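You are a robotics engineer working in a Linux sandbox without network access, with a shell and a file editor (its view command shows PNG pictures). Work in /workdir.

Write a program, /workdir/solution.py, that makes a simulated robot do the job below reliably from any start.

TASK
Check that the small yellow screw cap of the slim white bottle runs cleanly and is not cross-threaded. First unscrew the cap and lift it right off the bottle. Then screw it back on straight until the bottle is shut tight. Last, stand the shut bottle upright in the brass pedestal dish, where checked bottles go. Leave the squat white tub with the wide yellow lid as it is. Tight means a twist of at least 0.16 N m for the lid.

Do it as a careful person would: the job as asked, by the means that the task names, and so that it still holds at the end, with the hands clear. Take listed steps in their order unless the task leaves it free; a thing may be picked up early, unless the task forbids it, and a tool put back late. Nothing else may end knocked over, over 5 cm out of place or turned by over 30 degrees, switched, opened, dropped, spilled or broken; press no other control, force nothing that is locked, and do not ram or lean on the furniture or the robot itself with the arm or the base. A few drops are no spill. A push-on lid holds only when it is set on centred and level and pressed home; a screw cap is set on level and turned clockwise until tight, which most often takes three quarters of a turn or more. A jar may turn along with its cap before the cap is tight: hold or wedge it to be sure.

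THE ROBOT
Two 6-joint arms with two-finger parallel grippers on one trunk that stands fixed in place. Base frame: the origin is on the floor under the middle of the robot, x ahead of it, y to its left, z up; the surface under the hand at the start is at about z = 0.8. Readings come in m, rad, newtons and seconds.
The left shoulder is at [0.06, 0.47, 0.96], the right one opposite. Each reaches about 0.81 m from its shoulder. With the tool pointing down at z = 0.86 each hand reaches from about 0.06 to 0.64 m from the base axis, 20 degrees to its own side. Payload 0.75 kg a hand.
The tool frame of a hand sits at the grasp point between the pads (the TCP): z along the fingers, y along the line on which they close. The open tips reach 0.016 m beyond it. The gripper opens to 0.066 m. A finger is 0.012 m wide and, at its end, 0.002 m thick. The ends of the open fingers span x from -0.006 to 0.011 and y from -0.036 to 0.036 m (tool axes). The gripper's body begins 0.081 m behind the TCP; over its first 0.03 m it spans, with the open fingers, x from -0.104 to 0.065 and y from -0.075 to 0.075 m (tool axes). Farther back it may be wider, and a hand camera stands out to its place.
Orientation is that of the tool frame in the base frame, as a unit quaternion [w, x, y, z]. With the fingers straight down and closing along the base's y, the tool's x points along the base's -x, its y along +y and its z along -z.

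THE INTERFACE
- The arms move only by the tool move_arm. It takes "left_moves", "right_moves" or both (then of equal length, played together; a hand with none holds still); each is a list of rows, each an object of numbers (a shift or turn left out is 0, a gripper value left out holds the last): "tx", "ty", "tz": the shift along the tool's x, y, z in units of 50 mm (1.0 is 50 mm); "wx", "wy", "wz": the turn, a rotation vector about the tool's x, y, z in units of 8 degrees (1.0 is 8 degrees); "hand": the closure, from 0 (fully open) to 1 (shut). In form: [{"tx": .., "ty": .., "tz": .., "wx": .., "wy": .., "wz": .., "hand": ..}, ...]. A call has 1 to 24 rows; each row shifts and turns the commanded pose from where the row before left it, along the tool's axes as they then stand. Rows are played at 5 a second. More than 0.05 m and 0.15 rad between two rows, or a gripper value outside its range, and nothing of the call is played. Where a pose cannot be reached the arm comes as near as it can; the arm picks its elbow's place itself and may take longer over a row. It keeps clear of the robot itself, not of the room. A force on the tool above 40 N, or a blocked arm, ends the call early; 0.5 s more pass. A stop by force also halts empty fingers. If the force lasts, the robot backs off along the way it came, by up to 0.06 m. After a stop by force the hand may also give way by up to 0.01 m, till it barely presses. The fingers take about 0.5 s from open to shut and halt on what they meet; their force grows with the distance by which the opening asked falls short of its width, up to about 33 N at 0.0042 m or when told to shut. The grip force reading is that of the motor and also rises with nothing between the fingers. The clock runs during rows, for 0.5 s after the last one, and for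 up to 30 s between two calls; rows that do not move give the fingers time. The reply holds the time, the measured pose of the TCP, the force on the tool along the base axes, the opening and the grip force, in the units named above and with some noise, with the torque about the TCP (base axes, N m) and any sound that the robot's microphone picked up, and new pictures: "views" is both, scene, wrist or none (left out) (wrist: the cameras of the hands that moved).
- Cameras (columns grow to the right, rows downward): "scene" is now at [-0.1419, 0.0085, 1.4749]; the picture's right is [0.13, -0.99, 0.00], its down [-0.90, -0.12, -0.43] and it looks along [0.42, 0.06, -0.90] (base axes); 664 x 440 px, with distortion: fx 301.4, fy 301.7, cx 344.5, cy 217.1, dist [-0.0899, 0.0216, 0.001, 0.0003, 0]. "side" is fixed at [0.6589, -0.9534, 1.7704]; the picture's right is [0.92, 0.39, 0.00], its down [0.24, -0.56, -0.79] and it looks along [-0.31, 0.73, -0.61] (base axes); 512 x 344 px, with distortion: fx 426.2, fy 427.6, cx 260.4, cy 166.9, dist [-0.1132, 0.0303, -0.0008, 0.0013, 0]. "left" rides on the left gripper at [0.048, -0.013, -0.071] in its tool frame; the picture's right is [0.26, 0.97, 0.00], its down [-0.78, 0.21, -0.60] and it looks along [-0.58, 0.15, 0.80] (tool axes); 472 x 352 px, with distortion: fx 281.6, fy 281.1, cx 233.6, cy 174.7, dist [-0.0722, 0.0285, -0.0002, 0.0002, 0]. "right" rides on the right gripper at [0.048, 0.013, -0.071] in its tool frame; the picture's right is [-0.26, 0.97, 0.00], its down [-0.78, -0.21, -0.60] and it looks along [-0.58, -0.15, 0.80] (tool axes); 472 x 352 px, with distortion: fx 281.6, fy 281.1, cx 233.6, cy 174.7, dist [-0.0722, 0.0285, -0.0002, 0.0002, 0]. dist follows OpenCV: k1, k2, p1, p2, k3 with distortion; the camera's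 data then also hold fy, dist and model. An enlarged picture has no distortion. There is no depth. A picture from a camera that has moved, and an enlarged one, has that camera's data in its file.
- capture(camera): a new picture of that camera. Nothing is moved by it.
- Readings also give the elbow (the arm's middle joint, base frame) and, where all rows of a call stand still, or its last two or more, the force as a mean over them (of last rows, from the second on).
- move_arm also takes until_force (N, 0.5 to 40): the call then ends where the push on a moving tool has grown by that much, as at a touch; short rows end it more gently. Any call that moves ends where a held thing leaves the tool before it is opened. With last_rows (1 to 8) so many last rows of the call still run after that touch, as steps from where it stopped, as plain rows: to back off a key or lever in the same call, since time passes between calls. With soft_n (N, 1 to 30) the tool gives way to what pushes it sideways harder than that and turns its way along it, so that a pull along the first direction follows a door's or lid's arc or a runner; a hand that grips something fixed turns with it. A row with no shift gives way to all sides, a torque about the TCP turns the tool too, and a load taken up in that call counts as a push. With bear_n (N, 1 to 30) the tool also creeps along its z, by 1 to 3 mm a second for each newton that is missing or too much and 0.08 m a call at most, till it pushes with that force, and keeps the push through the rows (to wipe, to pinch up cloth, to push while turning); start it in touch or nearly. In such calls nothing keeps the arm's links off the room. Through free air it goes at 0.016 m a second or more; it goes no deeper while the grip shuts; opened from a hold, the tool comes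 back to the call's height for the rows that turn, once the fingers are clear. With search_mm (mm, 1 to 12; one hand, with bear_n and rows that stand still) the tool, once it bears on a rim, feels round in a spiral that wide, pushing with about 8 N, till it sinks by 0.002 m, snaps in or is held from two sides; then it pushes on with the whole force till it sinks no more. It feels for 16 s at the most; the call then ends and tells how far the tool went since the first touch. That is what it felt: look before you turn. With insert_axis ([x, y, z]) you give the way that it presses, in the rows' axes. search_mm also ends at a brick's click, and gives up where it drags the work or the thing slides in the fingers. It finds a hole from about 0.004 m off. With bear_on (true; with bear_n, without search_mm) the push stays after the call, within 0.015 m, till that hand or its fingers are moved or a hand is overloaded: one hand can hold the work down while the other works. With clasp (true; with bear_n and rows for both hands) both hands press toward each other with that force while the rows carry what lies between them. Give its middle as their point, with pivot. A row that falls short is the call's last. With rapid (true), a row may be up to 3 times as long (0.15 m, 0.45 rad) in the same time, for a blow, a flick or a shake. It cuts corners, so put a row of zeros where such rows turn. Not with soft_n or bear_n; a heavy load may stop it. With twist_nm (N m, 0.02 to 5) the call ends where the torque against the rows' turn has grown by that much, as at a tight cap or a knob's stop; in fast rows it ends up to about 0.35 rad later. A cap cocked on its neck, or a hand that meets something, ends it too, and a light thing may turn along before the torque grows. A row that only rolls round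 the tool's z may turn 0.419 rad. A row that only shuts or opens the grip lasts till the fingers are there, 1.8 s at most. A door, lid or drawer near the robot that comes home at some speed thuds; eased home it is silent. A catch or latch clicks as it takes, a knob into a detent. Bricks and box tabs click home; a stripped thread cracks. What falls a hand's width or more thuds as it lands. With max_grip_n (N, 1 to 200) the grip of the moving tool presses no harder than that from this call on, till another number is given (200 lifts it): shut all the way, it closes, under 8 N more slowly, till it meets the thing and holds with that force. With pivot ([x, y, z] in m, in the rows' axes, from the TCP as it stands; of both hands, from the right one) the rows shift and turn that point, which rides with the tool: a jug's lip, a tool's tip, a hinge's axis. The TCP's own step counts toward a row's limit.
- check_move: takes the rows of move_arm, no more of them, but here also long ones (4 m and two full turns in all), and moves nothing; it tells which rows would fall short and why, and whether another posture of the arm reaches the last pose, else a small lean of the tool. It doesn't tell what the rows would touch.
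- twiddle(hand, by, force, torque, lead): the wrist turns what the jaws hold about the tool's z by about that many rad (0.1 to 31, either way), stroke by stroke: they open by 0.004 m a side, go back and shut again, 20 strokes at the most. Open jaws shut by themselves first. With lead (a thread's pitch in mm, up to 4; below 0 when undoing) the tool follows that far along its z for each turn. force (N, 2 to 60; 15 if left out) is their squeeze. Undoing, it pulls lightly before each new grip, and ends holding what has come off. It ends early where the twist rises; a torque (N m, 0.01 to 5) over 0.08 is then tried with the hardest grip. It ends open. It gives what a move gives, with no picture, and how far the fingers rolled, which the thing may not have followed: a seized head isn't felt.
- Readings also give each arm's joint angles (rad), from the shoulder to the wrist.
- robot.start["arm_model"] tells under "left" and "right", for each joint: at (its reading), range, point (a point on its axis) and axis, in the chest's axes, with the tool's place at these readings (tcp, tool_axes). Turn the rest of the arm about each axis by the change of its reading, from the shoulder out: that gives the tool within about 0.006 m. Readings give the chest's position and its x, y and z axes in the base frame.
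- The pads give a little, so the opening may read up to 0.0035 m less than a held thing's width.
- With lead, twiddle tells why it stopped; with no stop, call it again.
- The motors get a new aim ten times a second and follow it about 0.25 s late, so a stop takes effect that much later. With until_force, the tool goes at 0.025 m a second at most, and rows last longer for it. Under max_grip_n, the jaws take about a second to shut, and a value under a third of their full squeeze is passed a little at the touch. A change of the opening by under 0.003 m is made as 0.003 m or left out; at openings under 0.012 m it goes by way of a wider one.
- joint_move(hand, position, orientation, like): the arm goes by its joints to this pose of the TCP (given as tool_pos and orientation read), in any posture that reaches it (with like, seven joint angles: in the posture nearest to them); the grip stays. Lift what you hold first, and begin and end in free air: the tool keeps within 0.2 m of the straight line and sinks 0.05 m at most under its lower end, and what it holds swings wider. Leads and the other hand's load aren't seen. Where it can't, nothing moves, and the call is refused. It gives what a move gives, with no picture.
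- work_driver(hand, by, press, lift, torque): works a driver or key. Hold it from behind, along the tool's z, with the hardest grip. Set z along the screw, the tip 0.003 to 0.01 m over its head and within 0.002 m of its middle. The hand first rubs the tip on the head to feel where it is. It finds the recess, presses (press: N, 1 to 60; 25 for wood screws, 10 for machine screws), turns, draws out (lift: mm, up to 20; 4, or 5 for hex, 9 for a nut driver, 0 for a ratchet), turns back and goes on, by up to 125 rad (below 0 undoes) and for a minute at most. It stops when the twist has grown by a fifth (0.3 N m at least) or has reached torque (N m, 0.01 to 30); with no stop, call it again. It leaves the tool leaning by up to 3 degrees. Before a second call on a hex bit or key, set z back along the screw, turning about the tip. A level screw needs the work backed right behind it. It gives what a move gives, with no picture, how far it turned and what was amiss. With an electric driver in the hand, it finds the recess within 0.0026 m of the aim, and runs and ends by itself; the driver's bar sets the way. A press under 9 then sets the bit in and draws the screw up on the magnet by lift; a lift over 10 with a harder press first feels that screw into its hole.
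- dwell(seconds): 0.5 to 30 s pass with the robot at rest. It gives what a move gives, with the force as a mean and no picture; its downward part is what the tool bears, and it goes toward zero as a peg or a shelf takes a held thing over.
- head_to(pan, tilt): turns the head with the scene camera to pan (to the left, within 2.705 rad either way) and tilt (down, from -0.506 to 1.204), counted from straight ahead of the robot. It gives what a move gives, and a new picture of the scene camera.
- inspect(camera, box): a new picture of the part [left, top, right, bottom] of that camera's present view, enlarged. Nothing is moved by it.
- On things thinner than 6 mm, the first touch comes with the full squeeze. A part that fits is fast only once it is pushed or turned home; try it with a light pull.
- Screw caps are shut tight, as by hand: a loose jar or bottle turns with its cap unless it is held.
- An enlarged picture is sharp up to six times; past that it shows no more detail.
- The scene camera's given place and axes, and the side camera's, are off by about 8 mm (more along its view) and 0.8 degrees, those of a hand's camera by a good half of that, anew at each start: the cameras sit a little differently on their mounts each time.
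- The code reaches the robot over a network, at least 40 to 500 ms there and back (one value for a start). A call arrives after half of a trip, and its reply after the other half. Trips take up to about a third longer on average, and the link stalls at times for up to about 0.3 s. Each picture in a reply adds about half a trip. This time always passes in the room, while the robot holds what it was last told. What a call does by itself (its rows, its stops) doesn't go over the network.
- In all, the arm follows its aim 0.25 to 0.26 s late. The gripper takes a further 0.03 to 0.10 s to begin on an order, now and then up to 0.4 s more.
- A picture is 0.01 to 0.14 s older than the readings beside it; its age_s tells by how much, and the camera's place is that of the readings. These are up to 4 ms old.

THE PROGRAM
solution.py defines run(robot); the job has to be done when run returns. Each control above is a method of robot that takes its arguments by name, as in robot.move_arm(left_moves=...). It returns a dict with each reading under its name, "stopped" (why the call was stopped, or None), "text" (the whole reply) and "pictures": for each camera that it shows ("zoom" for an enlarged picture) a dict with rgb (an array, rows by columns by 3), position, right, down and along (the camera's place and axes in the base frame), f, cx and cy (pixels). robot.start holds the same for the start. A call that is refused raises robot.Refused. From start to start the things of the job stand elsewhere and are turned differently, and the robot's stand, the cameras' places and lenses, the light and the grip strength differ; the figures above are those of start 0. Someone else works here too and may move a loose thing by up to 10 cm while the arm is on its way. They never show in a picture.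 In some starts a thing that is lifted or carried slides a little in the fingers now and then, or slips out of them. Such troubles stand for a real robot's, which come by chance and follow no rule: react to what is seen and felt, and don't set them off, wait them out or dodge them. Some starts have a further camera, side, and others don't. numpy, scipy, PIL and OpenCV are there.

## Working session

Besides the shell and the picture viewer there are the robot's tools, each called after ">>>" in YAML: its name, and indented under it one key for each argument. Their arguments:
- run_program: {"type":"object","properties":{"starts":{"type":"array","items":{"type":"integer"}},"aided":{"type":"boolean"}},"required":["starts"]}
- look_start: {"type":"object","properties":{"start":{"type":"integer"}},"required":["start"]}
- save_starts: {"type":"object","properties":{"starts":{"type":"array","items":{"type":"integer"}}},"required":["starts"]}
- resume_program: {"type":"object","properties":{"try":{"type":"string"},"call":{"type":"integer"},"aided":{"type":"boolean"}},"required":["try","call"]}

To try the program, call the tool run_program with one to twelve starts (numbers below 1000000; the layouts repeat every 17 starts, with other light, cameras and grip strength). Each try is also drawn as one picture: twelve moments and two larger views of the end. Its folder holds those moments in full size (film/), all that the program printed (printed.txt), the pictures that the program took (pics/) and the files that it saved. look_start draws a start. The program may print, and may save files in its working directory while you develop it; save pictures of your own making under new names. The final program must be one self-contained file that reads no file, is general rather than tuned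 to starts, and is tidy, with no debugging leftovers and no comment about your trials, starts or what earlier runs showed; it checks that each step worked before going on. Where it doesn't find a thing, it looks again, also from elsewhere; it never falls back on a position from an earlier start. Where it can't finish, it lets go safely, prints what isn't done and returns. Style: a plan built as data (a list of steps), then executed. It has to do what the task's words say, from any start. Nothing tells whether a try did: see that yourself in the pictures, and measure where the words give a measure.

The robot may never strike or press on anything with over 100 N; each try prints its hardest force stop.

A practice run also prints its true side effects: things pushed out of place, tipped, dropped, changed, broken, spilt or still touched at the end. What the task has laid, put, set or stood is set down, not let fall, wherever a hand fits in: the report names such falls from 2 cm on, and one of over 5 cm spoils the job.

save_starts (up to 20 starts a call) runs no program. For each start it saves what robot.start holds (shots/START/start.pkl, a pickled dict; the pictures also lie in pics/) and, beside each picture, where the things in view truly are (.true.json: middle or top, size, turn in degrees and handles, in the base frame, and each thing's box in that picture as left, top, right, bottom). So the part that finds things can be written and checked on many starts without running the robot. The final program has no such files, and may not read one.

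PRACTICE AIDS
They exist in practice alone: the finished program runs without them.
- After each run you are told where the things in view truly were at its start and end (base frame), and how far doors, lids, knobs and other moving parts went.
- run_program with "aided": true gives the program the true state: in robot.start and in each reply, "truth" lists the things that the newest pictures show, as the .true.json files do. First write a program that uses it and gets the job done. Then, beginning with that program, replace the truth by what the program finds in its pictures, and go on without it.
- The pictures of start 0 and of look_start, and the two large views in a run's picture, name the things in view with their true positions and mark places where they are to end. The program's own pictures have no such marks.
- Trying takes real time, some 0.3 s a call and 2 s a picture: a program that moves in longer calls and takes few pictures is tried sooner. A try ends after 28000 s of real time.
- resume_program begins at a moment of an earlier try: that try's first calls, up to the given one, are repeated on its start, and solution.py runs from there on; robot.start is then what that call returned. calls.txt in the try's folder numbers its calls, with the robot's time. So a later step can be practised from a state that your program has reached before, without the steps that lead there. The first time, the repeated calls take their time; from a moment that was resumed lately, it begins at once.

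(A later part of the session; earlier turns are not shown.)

```bash
cd /workdir/dev && wc -l p*.py devrun.py spy.py && cat p1_geom.py && cat build.sh
```

```text
  162 p1_geom.py
  337 p2_vision.py
  227 p3_arm.py
   81 p4_plan.py
  323 p5_job.py
   21 plot.py
   39 devrun.py
   33 spy.py
 1223 total
"""Unscrew the slim bottle's cap, lift it off, screw it back on tight and stand the bottle in the dish.

One hand holds the bottle on the bench from the side while the other works the cap from above.
The joint readings are too coarse for this, so every approach is steered by fitting the outlines
of the bottle, its cap and the dish to enlarged pictures.  Units: metres, radians, newtons.
"""
from collections import namedtuple

import cv2
import numpy as np
from scipy.spatial.transform import Rotation

HANDS = ("left", "right")
UP = np.array([0.0, 0.0, 1.0])
BENCH = 0.8
OPEN = 0.066


class Failed(Exception):
    """A step could not be done."""


class Changed(Failed):
    """Things are not where they were thought to be; the step may be begun again."""


# ---------------------------------------------------------------- geometry

def turn(vector):
    return Rotation.from_rotvec(vector).as_matrix()


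def turn_of(matrix):
    return Rotation.from_matrix(matrix).as_rotvec()


def about_y(angle):
    c, s = np.cos(angle), np.sin(angle)
    return np.array([[c, 0, s], [0, 1, 0], [-s, 0, c]])


def about_z(angle):
    c, s = np.cos(angle), np.sin(angle)
    return np.array([[c, -s, 0], [s, c, 0], [0, 0, 1]])


def frame(axes=np.eye(3), origin=(0, 0, 0)):
    pose = np.eye(4)
    pose[:3, :3], pose[:3, 3] = axes, origin
    return pose


def apply(pose, points):
    return np.asarray(points) @ pose[:3, :3].T + pose[:3, 3]


def shifted(pose, shift):
    return frame(pose[:3, :3], pose[:3, 3] + shift)


def nudged(pose, change, centre):
    """The pose shifted by change[:3] and turned by change[3:] about the point centre."""
    spin = turn(change[3:])
    return frame(spin @ pose[:3, :3], centre + spin @ (pose[:3, 3] - centre) + change[:3])


def swing(a, b):
    """The smallest turn that takes direction a to direction b."""
    axis = np.cross(a, b)
    return turn(axis / max(norm(axis), 1e-9) * angle_between(a, b))


def angle_between(a, b):
    return np.arctan2(norm(np.cross(a, b)), np.dot(a, b))


def norm(vector):
    return float(np.linalg.norm(vector))


def heading(yaw):
    return np.array([np.cos(yaw), np.sin(yaw), 0.0])


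def pointing(yaw, pitch):
    """Tool axes with the fingers heading along yaw, pitch below level, and closing level."""
    return about_z(yaw) @ about_y(np.pi / 2 + pitch)


def standing(place, height=BENCH):
    return frame(origin=(place[0], place[1], height))


def miss(pose, goal):
    """The distance between two poses, with a turn counted as the arc that it gives at 5 cm."""
    return max(norm(pose[:3, 3] - goal[:3, 3]), 0.05 * norm(turn_of(pose[:3, :3].T @ goal[:3, :3])))


# ---------------------------------------------------------------- arm kinematics

UPPER_ARM, UPPER_BEND, FOREARM, HAND_LENGTH = 0.3059, 0.1974, 0.3, 0.1997
MIRROR = {"left": -1, "right": 1}
JOINT_RANGE = np.array([[-3.05, 3.05], [-1.81, 1.22], [0.2, 3.1], [-3.05, 3.05], [-1.83, 2.19], [-3.05, 3.05]])


def shoulder(hand):
    return np.array([0.06, -0.47 * MIRROR[hand], 0.96])


def bearing(hand, place):
    return np.arctan2(place[1] - shoulder(hand)[1], place[0] - shoulder(hand)[0])


def links(hand, q):
    """Elbow, wrist and tool pose at the joint angles q."""
    side = MIRROR[hand]
    waist = about_z(side * q[0])
    elbow = shoulder(hand) + (waist @ about_y(q[1] + UPPER_BEND))[:, 2] * UPPER_ARM
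    forearm = waist @ about_y(q[1] + q[2])
    wrist = elbow + forearm[:, 2] * FOREARM
    axes = forearm @ about_z(side * q[3]) @ about_y(q[4]) @ about_z(side * q[5])
    return elbow, wrist, frame(axes, wrist + axes[:, 2] * HAND_LENGTH)


def solve(hand, pose, like=np.zeros(6)):
    """Joint angles for a tool pose, with the wrist nearest to like; None when out of reach."""
    side = MIRROR[hand]
    wrist = pose[:3, 3] - pose[:3, 2] * HAND_LENGTH - shoulder(hand)
    span = norm(wrist)
    if not 0.02 < span < UPPER_ARM + FOREARM:
        return None
    waist = np.arctan2(wrist[1], wrist[0])
    lean = (np.arctan2(norm(wrist[:2]), wrist[2]) - UPPER_BEND
            - np.arccos((UPPER_ARM ** 2 + span ** 2 - FOREARM ** 2) / (2 * UPPER_ARM * span)))
    bend = np.pi + UPPER_BEND - np.arccos((UPPER_ARM ** 2 + FOREARM ** 2 - span ** 2) / (2 * UPPER_ARM * FOREARM))
    w = (about_z(waist) @ about_y(lean + bend)).T @ pose[:3, :3]
    options = [np.array([side * waist, lean, bend, side * np.arctan2(s * w[1, 2], s * w[0, 2]),
                         s * np.arccos(np.clip(w[2, 2], -1, 1)), side * np.arctan2(s * w[2, 1], -s * w[2, 0])])
               for s in (1, -1)]
    return min(options, key=lambda q: np.abs(q - like)[3:5].sum())


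def stance(hand, foot, back, height, pitch, skew=np.eye(3)):
    """The tool pose that faces an upright thing from the shoulder's side, back from it and height above its foot.

    skew turns the tool as it is read into the tool as it truly is.  Unless they point down, the fingers
    are kept in the plane of the arm, so that the forearm need not roll.
    """
    yaw = bearing(hand, foot)
    if pitch < 1.3:
        fingers = about_z(-yaw) @ skew.T @ pointing(yaw, pitch)[:, 2]
        yaw -= np.arctan2(fingers[1], fingers[0])
    return frame(skew.T @ pointing(yaw, pitch), foot - back * heading(yaw) + height * UP)


def arc(hand, start, goal, share):
    """The pose part of the way from start to goal, on a path that swings round the shoulder."""
    angles = [bearing(hand, pose[:3, 3]) for pose in (start, goal)]
    first, last = (np.linalg.inv(frame(about_z(angle), shoulder(hand))) @ pose for angle, pose in zip(angles, (start, goal)))
    between = frame(first[:3, :3] @ turn(share * turn_of(first[:3, :3].T @ last[:3, :3])),
                    first[:3, 3] + share * (last[:3, 3] - first[:3, 3]))
    return frame(about_z(angles[0] + share * (angles[1] - angles[0])), shoulder(hand)) @ between
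cd /workdir/dev; cat p[0-9]_*.py > core.py
```

```bash
cd /workdir/dev && cat p2_vision.py
```

```text
# ---------------------------------------------------------------- pictures and outlines

class View:
    """A picture together with the pose of its camera."""

    def __init__(self, picture, pose=None):
        self.rgb = picture["rgb"]
        self.smooth = cv2.GaussianBlur(self.rgb.astype(np.float32), (0, 0), 0.8)
        self.size = np.array(self.rgb.shape[1::-1])
        self.focal = np.array([picture["f"], picture.get("fy", picture["f"])])
        self.centre = np.array([picture["cx"], picture["cy"]])
        self.radial = picture.get("dist", (0, 0))[:2]
        if pose is None:
            u, _, v = np.linalg.svd(np.stack([picture["right"], picture["down"], picture["along"]], 1))
            pose = frame(u @ v, picture["position"])
        self.pose = pose

    def shrunk(self, times):
        picture = {"rgb": cv2.resize(self.rgb, None, fx=1 / times, fy=1 / times, interpolation=cv2.INTER_AREA)}
        picture["f"], picture["fy"] = self.focal / times
        picture["cx"], picture["cy"] = (self.centre + 0.5) / times - 0.5
        return View(picture, self.pose)

    def local(self, points):
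        return (np.asarray(points) - self.pose[:3, 3]) @ self.pose[:3, :3]

    def project(self, points):
        local = self.local(points)
        flat = local[..., :2] / np.maximum(local[..., 2:], 1e-3)
        r2 = np.minimum((flat ** 2).sum(-1, keepdims=True), 2.5)
        return flat * (1 + self.radial[0] * r2 + self.radial[1] * r2 ** 2) * self.focal + self.centre

    def ray(self, pixel):
        """The direction seen at a pixel, scaled to unit depth."""
        flat = bent = (np.asarray(pixel, float) - self.centre) / self.focal
        for _ in range(5):
            r2 = flat @ flat
            flat = bent / (1 + self.radial[0] * r2 + self.radial[1] * r2 ** 2)
        return self.pose[:3, :3] @ np.append(flat, 1.0)

    def on_level(self, point, height):
        """Where the line of sight through a point meets a level."""
        eye = self.pose[:3, 3]
        return eye + (point - eye) * (height - eye[2]) / (point[2] - eye[2])

    def colours(self, pixels):
        pixels = pixels.astype(np.float32)
        return cv2.remap(self.smooth, pixels[..., 0], pixels[..., 1], cv2.INTER_LINEAR,
                         borderMode=cv2.BORDER_REPLICATE)

    def shows(self, pixels):
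        return ((pixels > 4) & (pixels < self.size - 5)).all(-1)


def yellowness(rgb):
    red, green, blue = np.moveaxis(rgb, -1, 0)
    return (green - blue - 0.4 * np.abs(red - green)) / (green + blue + 20)


def yellow(rgb):
    return np.clip(yellowness(rgb), 0, 0.35)


def brass(rgb):
    return 2 * np.minimum(yellowness(rgb), 0.25) - 0.5 * np.log(rgb.mean(-1) + 40)


def yellow_edge(inner, outer):
    return (yellowness(inner) - yellowness(outer)) / 0.12


def dark_edge(inner, outer):
    inner, outer = inner.mean(-1), outer.mean(-1)
    return np.log((outer + 15) / (inner + 15)) * np.clip(1.4 - inner / 130, 0.1, 1) / 0.3


def any_edge(inner, outer):
    step = np.log((outer + 25) / (inner + 25))
    grey = step.mean(-1, keepdims=True)
    return np.sqrt(grey[..., 0] ** 2 + 4 * ((step - grey) ** 2).sum(-1)) / 0.1


def cap_edge(inner, outer):
    return np.maximum(yellow_edge(inner, outer), np.minimum(any_edge(inner, outer) / 2, 0.8))


class Lathe:
    """A round thing made of convex parts, each a profile of (radius, height) and a kind of edge.

    Only the heights within a part's span give true edges; the rest is where it joins the next part.
    """

    def __init__(self, *parts):
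        angles = np.linspace(0, 2 * np.pi, 96, endpoint=False)
        self.parts = [(np.array([(r * np.cos(a), r * np.sin(a), z) for r, z in profile for a in angles]), edge, span)
                      for profile, edge, span in parts]
        self.points = np.concatenate([part[0] for part in self.parts])
        self.middle = np.array([0, 0, (self.points[:, 2].min() + self.points[:, 2].max()) / 2])

    def outline(self, view, pose):
        """For each part: its visible outline points, their outward normals in the picture, its edge."""
        eye = apply(np.linalg.inv(pose), view.pose[:3, 3])
        flats = [view.project(apply(pose, part[0])).astype(np.float32) for part in self.parts]
        rings = [cv2.convexHull(flat, returnPoints=False)[:, 0] for flat in flats]
        gaps = [abs(eye[2] - np.clip(eye[2], part[0][:, 2].min(), part[0][:, 2].max())) for part in self.parts]
        result = []
        for (points, edge, span), flat, ring, gap in zip(self.parts, flats, rings, gaps):
            ring = np.append(ring, ring[0])
            sides = np.diff(flat[ring], axis=0)
            lengths = np.linalg.norm(sides, axis=1) + 1e-6
            run = np.append(0, np.cumsum(lengths))
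            at = np.linspace(0, run[-1], 80, endpoint=False)
            side = np.searchsorted(run, at, "right") - 1
            spots = np.stack([np.interp(at, run, points[ring, k]) for k in range(3)], 1)
            normals = (sides / lengths[:, None])[side] @ np.array([[0, -1], [1, 0]])
            pixels = view.project(apply(pose, spots))
            keep = view.shows(pixels) & (spots[:, 2] >= span[0]) & (spots[:, 2] <= span[1])
            for other_flat, other_ring, other_gap in zip(flats, rings, gaps):
                if other_gap < gap:
                    keep &= [cv2.pointPolygonTest(other_flat[other_ring], tuple(p), True) < -3 for p in pixels]
            result.append((spots[keep], normals[keep], edge))
        return result


class Fingers:
    """The edges of both fingertips as the hand's own camera sees them, in the tool frame."""

    def __init__(self, opening):
        points, ways = [], []
        for side in (1, -1):
            flip = np.array([1, side, 1])
            near, far = np.array([0.0084, opening / 2, 0.0155]), np.array([-0.0014, opening / 2, 0.0155])
            for start, way, first, last, sense in (
                    (near + (0, 0.0021, 0), np.array([0.204, 0.424, -1]) * 0.03, 0.06, 1.0, -1),
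                    (near, far - near, 0.2, 0.8, 1),
                    (far, np.array([-0.356, 0.097, -1]) * 0.03, 0.06, 1.0, 1)):
                points += [(start + t * way) * flip for t in np.linspace(first, last, 14)]
                ways += [way * flip * sense * side] * 14
        self.points, self.ways = np.array(points), np.array(ways)

    def outline(self, view, pose):
        pixels = view.project(apply(pose, self.points))
        along = view.project(apply(pose, self.points + 0.01 * self.ways)) - pixels
        normals = along / np.linalg.norm(along, axis=1, keepdims=True) @ np.array([[0, 1], [-1, 0]])
        keep = view.shows(pixels)
        return [(self.points[keep], normals[keep], dark_edge)]


WHOLE = (-1, 1)
CAP_RIM, CAP_MIDDLE, NECK_TOP, DISH_FLOOR = 0.1186, 0.127, 0.133, 0.056
BODY_PART = ([(0.0218, 0), (0.0241, 0.0035), (0.0241, 0.084), (0.0233, 0.0914), (0.0132, 0.1082)],
             any_edge, (-1, 0.107))
NECK_PART = ([(0.0113, 0.1083), (0.0113, 0.1185)], any_edge, (0.112, 0.117))
CAP_PART = ([(0.0137, CAP_RIM), (0.0137, 0.1196), (0.0134, 0.1335), (0.0129, 0.1354), (0.012, 0.1361)],
            cap_edge, WHOLE)
BOTTLE = Lathe(BODY_PART, NECK_PART, CAP_PART)
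OPEN_BOTTLE = Lathe(BODY_PART, ([(0.01085, 0.1255), (0.01085, 0.1256)], any_edge, WHOLE))
CAP = Lathe(CAP_PART)
DISH = Lathe(([(0.0336, 0), (0.0336, 0.003)], dark_edge, WHOLE),
             ([(0.02, 0.05), (0.0628, 0.078), (0.0628, 0.079)], dark_edge, WHOLE))
LID_PART = ([(0.036, 0.043), (0.036, 0.053)], cap_edge, WHOLE)
TUB = Lathe(([(0.032, 0), (0.032, 0.043)], any_edge, (-1, 0.04)), LID_PART)
TUB_LID = Lathe(LID_PART)


def edge_profiles(view, pixels, normals, edge, reach):
    """Along each normal: the offsets tried, the edge strength (0 to 1) and the colour slope there."""
    offsets = np.arange(-reach - 1.5, reach + 1.6, 0.5)
    colours = view.colours(pixels[:, None] + offsets[:, None] * normals[:, None])
    strength = np.maximum(edge(colours[:, :-6], colours[:, 6:]), 0) ** 2
    slope = np.linalg.norm(colours[:, 4:-2] - colours[:, 2:-4], axis=-1)
    return offsets[3:-3], strength / (1 + strength), slope


def consensus(lever, offsets, strength, slope, change, spread):
    """The pose step that lays most of the outline on edges, from random sets of edge peaks."""
    random = np.random.default_rng(0)
    peaks = strength * (slope >= np.roll(slope, 1, 1)) * (slope >= np.roll(slope, -1, 1))
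    odds = (peaks ** 2).ravel() + 1e-9
    rows, columns = np.unravel_index(random.choice(odds.size, (2500, 6), p=odds / odds.sum()), peaks.shape)
    picked = lever[rows]
    steps = np.linalg.solve(picked.transpose(0, 2, 1) @ picked + np.diag(spread ** -2.0),
                            (picked * offsets[columns][..., None]).sum(1)[..., None]
                            - (change / spread ** 2)[:, None])[..., 0]
    support = np.pad(cv2.GaussianBlur(cv2.dilate(peaks, np.ones((1, 7))), (9, 1), 2), ((0, 0), (1, 1)))

    def merit(trials):
        index = np.clip(np.rint((trials @ lever.T - offsets[0]) * 2).astype(int) + 1, 0, len(offsets) + 1)
        return support[np.arange(len(lever)), index].sum(1) - 0.5 * (((change + trials) / spread) ** 2).sum(1)

    steps = np.vstack([steps[np.argsort(-merit(steps))[:40]], np.zeros(6)])
    for width in (4.0, 2.5, 1.5):
        near = peaks * np.exp(-0.5 * ((offsets - (steps @ lever.T)[..., None]) / width) ** 2)
        weight, target = near.max(-1), offsets[near.argmax(-1)]
        weighted = lever.T * weight[:, None]
        steps = np.linalg.solve(weighted @ lever + np.diag(spread ** -2.0),
                                weighted @ target[..., None] - (change / spread ** 2)[:, None])[..., 0]
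    return steps[np.argmax(merit(steps))]


def polish(lever, offsets, strength, slope, change, spread):
    """A robust least-squares step to the nearest edges, and how well each point then agrees."""
    found = offsets[np.argmax(strength * np.sqrt(slope) * np.exp(-0.5 * (offsets / offsets[-1]) ** 2), 1)]
    for _ in range(3):
        pull = slope ** 2 * np.exp(-0.5 * ((offsets - found[:, None]) / 1.2) ** 2) + 1e-9
        found = (pull * offsets).sum(1) / pull.sum(1)
    clear = np.clip(4 * strength[np.arange(len(found)), np.rint((found - offsets[0]) * 2).astype(int)], 0, 1)
    step = np.zeros(6)
    for _ in range(6):
        weighted = lever.T * clear / (1 + (found - lever @ step) ** 2) ** 2
        step = np.linalg.solve(weighted @ lever + np.diag(spread ** -2.0), weighted @ found - change / spread ** 2)
    return step, clear * (np.abs(found - lever @ step) < 1.5)


def fit(view, shape, guess, centre, shift, tilt, reaches=(24, 8)):
    """Lay a shape's outline on the picture's edges, starting from a guess that may be off by
    about shift and by about tilt round the point centre.

    Gives the pose and, for each part, the share of its visible outline that lies on edges.
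    """
    spread = np.append(np.broadcast_to(shift, 3), np.broadcast_to(tilt, 3))
    change = np.zeros(6)
    for reach, wide in [(reach, True) for reach in reaches] + [(4, False)] * 3:
        pose = nudged(guess, change, centre)
        parts = shape.outline(view, pose)
        points, normals = (np.concatenate([part[k] for part in parts]) for k in (0, 1))
        if len(points) < 15:
            return pose, np.zeros(len(parts))
        pixels = view.project(apply(pose, points))
        lever = np.stack([((view.project(apply(nudged(guess, change + 1e-6 * unit, centre), points)) - pixels)
                           * normals).sum(1) / 1e-6 for unit in np.eye(6)], 1)
        profiles = [edge_profiles(view, view.project(apply(pose, spots)), across, edge, reach)
                    for spots, across, edge in parts if len(spots)]
        evidence = (lever, profiles[0][0], *(np.concatenate([p[k] for p in profiles]) for k in (1, 2)), change, spread)
        if wide:
            change = change + consensus(*evidence)
        else:
            step, agree = polish(*evidence)
            change = change + step
    shares = np.split(agree, np.cumsum([len(part[0]) for part in parts])[:-1])
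    return nudged(guess, change, centre), np.array([share.sum() / max(len(share), 12) for share in shares])


def blob_guesses(view, shape, guess, feature, within, scales=(0.88, 1.0, 1.13), count=2):
    """Guesses moved to where a patch of the shape's size stands out most in the feature picture."""
    middle = apply(guess, shape.middle)
    spot, depth = view.project(middle), view.local(middle)[2]
    hull = cv2.convexHull((view.project(apply(guess, shape.points)) - spot).astype(np.float32))[:, 0]
    shrink = max(1.0, np.abs(hull).max() / 16)
    small = cv2.resize(feature, None, fx=1 / shrink, fy=1 / shrink, interpolation=cv2.INTER_AREA)
    stands_out = []
    for scale in scales:
        inner, outer = np.zeros((2, 51, 51), np.float32)
        for patch, grown in ((inner, 1.0), (outer, 1.3)):
            cv2.fillConvexPoly(patch, np.rint((hull * scale * grown / shrink + 25) * 16).astype(np.int32), 1, shift=4)
        ring = outer - inner
        stands_out.append(cv2.filter2D(small, -1, inner / inner.sum() - ring / ring.sum()))
    stands_out = np.array(stands_out)
    pixels = (np.stack(np.meshgrid(*map(np.arange, small.shape[::-1])), -1) + 0.5) * shrink - 0.5
    stands_out -= 0.05 * (np.linalg.norm(pixels - spot, axis=-1) * depth / view.focal[0] / within) ** 2
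    guesses = []
    for _ in range(count):
        k, row, column = np.unravel_index(stands_out.argmax(), stands_out.shape)
        guesses.append(shifted(guess, view.pose[:3, 3] + view.ray(pixels[row, column]) * depth / scales[k] - middle))
        stands_out[:, max(row - 10, 0):row + 11, max(column - 10, 0):column + 11] = -9
    return guesses


def find_bottle(view, guess, within=0.03, tilt=0.06):
    """The pose of the capped bottle near a guess, or None."""
    best, best_share = None, 0.5
    for start in blob_guesses(view, CAP, guess, yellow(view.smooth), within) + [guess]:
        middle = apply(start, CAP.middle)
        pose, (body, _, cap) = fit(view, BOTTLE, start, middle, 0.08 * view.local(middle)[2], (tilt, tilt, 1e-4))
        share = 0.6 * body + 0.4 * cap
        if share > best_share and body > 0.35 and is_yellow(view, CAP, pose):
            best, best_share = pose, share
    return best


def is_yellow(view, shape, pose):
    """Whether a good part of what the shape covers in the picture is yellow."""
    inside = apply(pose, shape.middle + 0.8 * (shape.points - shape.middle))
    return np.percentile(yellowness(view.colours(view.project(inside)[None])), 70) > 0.2


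def find_dish(view, guess):
    """The pose of the dish near a guess, or None.  The picture is made coarse so that the scallops blur."""
    middle = apply(guess, (0, 0, 0.07))
    coarse = view.shrunk(0.0025 * view.focal[0] / view.local(middle)[2])
    pose, (foot, rim) = fit(coarse, DISH, guess, middle, 0.012, (0.02, 0.02, 1e-4), reaches=(10, 4))
    return pose if 0.3 * foot + 0.7 * rim > 0.55 else None


def find_tub(view, guess):
    """The pose of the tub near a guess, or None."""
    middle = apply(guess, TUB.middle)
    coarse = view.shrunk(0.0012 * view.focal[0] / view.local(middle)[2])
    pose, (_, lid) = fit(coarse, TUB, guess, middle, 0.012, (0.02, 0.02, 1e-4), reaches=(14, 5))
    return pose if lid > 0.7 and is_yellow(view, TUB_LID, pose) else None


def find_mount(view, opening):
    """The camera's true pose in the tool frame, from a view that is placed in the tool frame; or None."""
    tool, (share,) = fit(view, Fingers(opening), frame(), view.pose[:3, 3], 0.005, 0.005, reaches=(45, 10))
    return np.linalg.inv(tool) @ view.pose if share > 0.7 else None


def sightings(view, look, height, hole, radius, count):
    """Places on the bench where a disc or ring at that height stands out most from what is round it."""
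    cell = radius / 5
    grid = np.stack(np.meshgrid(np.arange(0.1, 0.75, cell), np.arange(-0.75, 0.75, cell), [BENCH + height]), -1)[:, :, 0]
    pixels = view.project(grid)
    feature = look(view.colours(pixels))
    across, down = np.meshgrid(np.arange(-9, 10), np.arange(-9, 10))
    apart, way = np.hypot(across, down), np.arctan2(down, across)
    ring = (apart > 6) & (apart < 9)
    patches = [(apart >= hole / cell) & (apart < 4.9)] + [ring & (np.cos(way - k * np.pi / 4) > 0.9) for k in range(8)]
    inner, *sectors = [cv2.filter2D(feature, -1, patch / patch.sum()) for patch in patches]
    stands_out = np.where(view.shows(pixels), inner - np.sort(sectors, 0)[-4:].mean(0), -9)
    places = []
    for _ in range(count):
        row, column = np.unravel_index(stands_out.argmax(), stands_out.shape)
        places.append(grid[row, column] - height * UP)
        stands_out[np.linalg.norm(grid - grid[row, column], axis=-1) < max(2 * radius, 0.05)] = -9
    return places


def bench_front(view, x):
    """How near to the robot the bench top reaches, coming from x: the first edge that runs right across."""
    xs = np.arange(x - 0.025, 0.1, -0.004)
    grid = np.stack(np.meshgrid(xs, np.arange(-0.3, 0.3, 0.01), [BENCH]), -1)[:, :, 0]
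    colours = view.colours(view.project(grid))
    steps = np.median(any_edge(colours[:, :-5], colours[:, 5:]), 0)
    return xs[2 + np.argmax(steps > 2)]
```

```bash
cd /workdir/dev && cat p3_arm.py
```

```text
# ---------------------------------------------------------------- the robot

class Rig:
    """The robot's controls and its latest readings."""

    def __init__(self, robot):
        self.robot = robot
        self.readings = robot.start

    def call(self, control, **arguments):
        try:
            reply = getattr(self.robot, control)(**arguments)
        except self.robot.Refused as refusal:
            raise Failed(f"the robot refused {control}: {refusal}") from refusal
        if "left_tool_pos" in reply:
            self.readings = reply
        return reply

    def enlarge(self, camera, wide, point, half):
        """An enlarged view of what lies within half of a point of the wide view."""
        extent = wide.size / 2 * np.clip(2 * half * wide.focal[1] / wide.local(point)[2] / wide.size[1], 0.1, 1)
        middle = np.clip(wide.project(point), extent, wide.size - extent)
        box = [int(round(edge)) for edge in (*(middle - extent), *(middle + extent))]
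        return View(self.call("inspect", camera=camera, box=box)["pictures"]["zoom"], wide.pose)


class Arm:
    """One arm.  Its poses are those of the readings; aim is the pose that it was last told to take."""

    def __init__(self, rig, hand):
        self.rig, self.hand = rig, hand
        self.aim = self.pose
        self.lens = View(rig.readings["pictures"][hand])
        self.mount = np.linalg.inv(self.pose) @ self.lens.pose
        self.skew = np.eye(3)
        self.parked = False

    def reading(self, name):
        return np.array(self.rig.readings[f"{self.hand}_{name}"])

    @property
    def pose(self):
        return frame(Rotation.from_quat(np.roll(self.reading("orientation"), -1)).as_matrix(), self.reading("tool_pos"))

    @property
    def true_pose(self):
        return frame(self.skew @ self.pose[:3, :3], self.pose[:3, 3])

    @property
    def joints(self):
        return solve(self.hand, self.pose, np.delete(self.reading("joint angles"), 2))

    @property
    def width(self):
        return float(self.reading("gripper_width"))

    @property
    def twist(self):
        """How hard the hand is turning clockwise, as seen from behind it."""
        return -float(self.reading("moment") @ self.pose[:3, 2])

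    def play(self, rows, **options):
        self.parked = False
        for first in range(0, len(rows), 24):
            reply = self.rig.call("move_arm", **{f"{self.hand}_moves": rows[first:first + 24]}, **options)
            if reply["stopped"] or "out of reach" in reply["text"]:
                self.aim = self.pose
                raise Failed(f"the {self.hand} arm was {reply['stopped'] or 'out of reach'}")

    def move(self, goal, stride=0.02, rest=0):
        """Shift the aim to goal in even rows, then stand still for rest rows."""
        start, self.aim = self.aim, goal
        count = int(max(norm(goal[:3, 3] - start[:3, 3]) / stride, miss(frame(start[:3, :3]), frame(goal[:3, :3])) / 0.006)) + 1
        path = [arc(self.hand, start, goal, k / count) for k in range(count + 1)]
        steps = [np.linalg.inv(before) @ after for before, after in zip(path, path[1:])]
        rows = [np.append(step[:3, 3] / 0.05, turn_of(step[:3, :3]) / np.radians(8)).tolist() for step in steps]
        self.play([dict(zip(("tx", "ty", "tz", "wx", "wy", "wz"), row)) for row in rows] + [{}] * rest)

    def grip(self, width, force=200):
        self.play([{"hand": 1 - width / OPEN}], max_grip_n=force)

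    def park(self):
        """Go up and out of the head camera's way, pointing down."""
        if self.parked:
            return
        rise = 1.03 - self.pose[2, 3]
        if rise > 0:
            inward = -heading(bearing(self.hand, self.pose[:3, 3])) * max(span(self.hand, self.pose) - 0.45, 0) / 2
            self.move(shifted(self.aim, rise * UP + inward))
        goal = frame(pointing(0, np.pi / 2), shoulder(self.hand) + (0.24, -0.03 * MIRROR[self.hand], 0.14))
        reply = self.rig.call("joint_move", hand=self.hand, position=goal[:3, 3].tolist(),
                              orientation=np.roll(Rotation.from_matrix(goal[:3, :3]).as_quat(), 1).tolist(),
                              like=np.insert(solve(self.hand, goal), 2, 0).tolist())
        self.aim, self.skew, self.parked = (self.pose if reply["stopped"] else goal), np.eye(3), not reply["stopped"]
        if reply["stopped"]:
            raise Failed(f"the {self.hand} arm was {reply['stopped']}")

    def slack(self, q):
        """How far friction and weight leave each joint beyond its aim, after it rose and after it fell."""
        elbow, _, pose = links(self.hand, q)
        outward = heading(MIRROR[self.hand] * q[0])
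        load = pose[:3, 3] - 0.15 * pose[:3, 2]
        levers = [abs((load - joint) @ outward) for joint in (shoulder(self.hand), elbow)]
        return (np.array([-2, 2.5, 1, -2, -2, -3]) / 1000,
                np.array([2, 3 + 75 * levers[0], 48 * levers[1], 2, 3, 3]) / 1000)

    def aim_for(self, goal):
        """The aim that should bring the joints to rest at goal."""
        q = self.joints
        wanted = solve(self.hand, goal, q)
        if wanted is None:
            raise Changed(f"the {self.hand} hand cannot reach its place")
        low, high = self.slack(wanted)
        lag, way = q - solve(self.hand, self.aim, q), wanted - q
        near = np.abs(way) < 0.03
        low, high = np.where(near, np.minimum(lag, low), low), np.where(near, np.maximum(lag, high), high)
        idle = np.abs(way) < np.array([0.8, 0.8, 1, 2.5, 1.5, 6]) / 1000
        return links(self.hand, wanted - np.where(idle, lag, np.where(way > 0, low, high)))[2]

    def resting(self, share=0.5):
        """The aim that leaves the joints where they are: ready to sink at share 0, ready to rise at share 1."""
        q = self.joints
        low, high = self.slack(q)
        return links(self.hand, q - low - (high - low) * np.array([0.5, share, 0.5, 0.5, 0.5, 0.5]))[2]

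    def reach(self, goal, within=0.004, stride=0.02, tries=4):
        """Bring the reading of the tool to goal in spite of the joints' friction."""
        for _ in range(tries):
            self.move(self.aim_for(goal), stride, rest=3)
            if miss(self.pose, goal) < within:
                break

    def look(self, point, half):
        """An enlarged view round a point from the hand's camera."""
        self.lens.pose = self.true_pose @ self.mount
        return self.rig.enlarge(self.hand, self.lens, point, half)

    def plumb(self, seen, height):
        """Learn the hand's skew from a thing that is known to stand upright; gives the place of its foot."""
        spin, tool = swing(seen[:3, 2], UP), self.pose[:3, 3]
        self.skew = spin @ self.skew
        return tool + spin @ (apply(seen, height * UP) - tool) - height * UP

    def calibrate(self):
        """Find how the camera truly sits on the hand, from its view of the fingertips."""
        mounts = []
        for width in (0.03, 0.048, OPEN):
            self.grip(width)
            self.lens.pose = self.mount
            mounts.append(find_mount(self.rig.enlarge(self.hand, self.lens, 0.005 * UP, 0.045), self.width))
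        mounts = [mount for mount in mounts if mount is not None]
        if not mounts:
            raise Failed(f"the {self.hand} camera does not show its fingers")
        self.mount = min(mounts, key=lambda mount: sum(miss(mount, other) for other in mounts))


def span(hand, pose):
    """How far the wrist is from the shoulder."""
    return norm(pose[:3, 3] - HAND_LENGTH * pose[:3, 2] - shoulder(hand))


Thing = namedtuple("Thing", "name patch find face half radius height")
THE_BOTTLE = Thing("bottle", (yellow, 0.128, 0, 0.014), find_bottle, 0.11, 0.1, 0.024, 0.136)
THE_DISH = Thing("dish", (brass, 0.072, 0, 0.06), find_dish, 0.07, 0.11, 0.066, 0.079)
THE_TUB = Thing("tub", (yellow, 0.051, 0.026, 0.036), find_tub, 0.05, 0.08, 0.036, 0.053)
THINGS = (THE_BOTTLE, THE_DISH, THE_TUB)


class Head:
    """The scene camera, and where the things stand on the bench as far as it has seen."""

    GAZES = ((0.0, 0.9), (0.45, 0.9), (-0.45, 0.9), (0.0, 0.7), (0.0, 1.1))

    def __init__(self, rig):
        self.rig = rig
        self.picture = self.wide = None
        self.offset = np.zeros(3)
        self.places = {}

    def gaze(self, pan, tilt):
        self.picture = self.rig.call("head_to", pan=pan, tilt=tilt)["pictures"]["scene"]
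        self.correct(np.zeros(3))

    def correct(self, shift):
        """Allow for the camera showing everything off by shift."""
        self.offset = self.offset + shift
        self.places = {thing: place + shift for thing, place in self.places.items()}
        self.wide = View(self.picture, shifted(View(self.picture).pose, self.offset))

    def see(self, thing, foot):
        """The pose of a thing whose foot is about there, taking the height of the foot as known; or None."""
        view = self.rig.enlarge("scene", self.wide, foot + thing.height / 2 * UP, thing.half)
        seen = thing.find(view, frame(origin=foot))
        if seen is None:
            return None
        face = apply(seen, thing.face * UP)
        return shifted(seen, view.on_level(face, face[2] + foot[2] - seen[2, 3]) - face)

    def spot(self, thing):
        """Look for a thing where it last stood, then wherever something looks like it; tells whether it was seen."""
        seen = self.see(thing, self.places[thing]) if thing in self.places else None
        if seen is None:
            self.picture = self.rig.call("capture", camera="scene")["pictures"]["scene"]
            self.correct(np.zeros(3))
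            for place in sightings(self.wide, *thing.patch, count=4):
                seen = self.see(thing, place)
                if seen is not None:
                    break
        if seen is not None:
            self.places[thing] = seen[:3, 3]
        return seen is not None

    def survey(self, things=THINGS):
        """Find things, turning the head about for those that are not seen at once."""
        for gaze in self.GAZES:
            self.gaze(*gaze)
            things = [thing for thing in things if not self.spot(thing)]
            if not things:
                return
        raise Failed("not found on the bench: " + ", ".join(thing.name for thing in things))

    def moved(self, things):
        """Look again at things that may be hidden; tells whether one of them is seen to have moved."""
        before = dict(self.places)
        return any([self.spot(thing) and norm(self.places[thing] - before[thing]) > 0.012 for thing in things])
```

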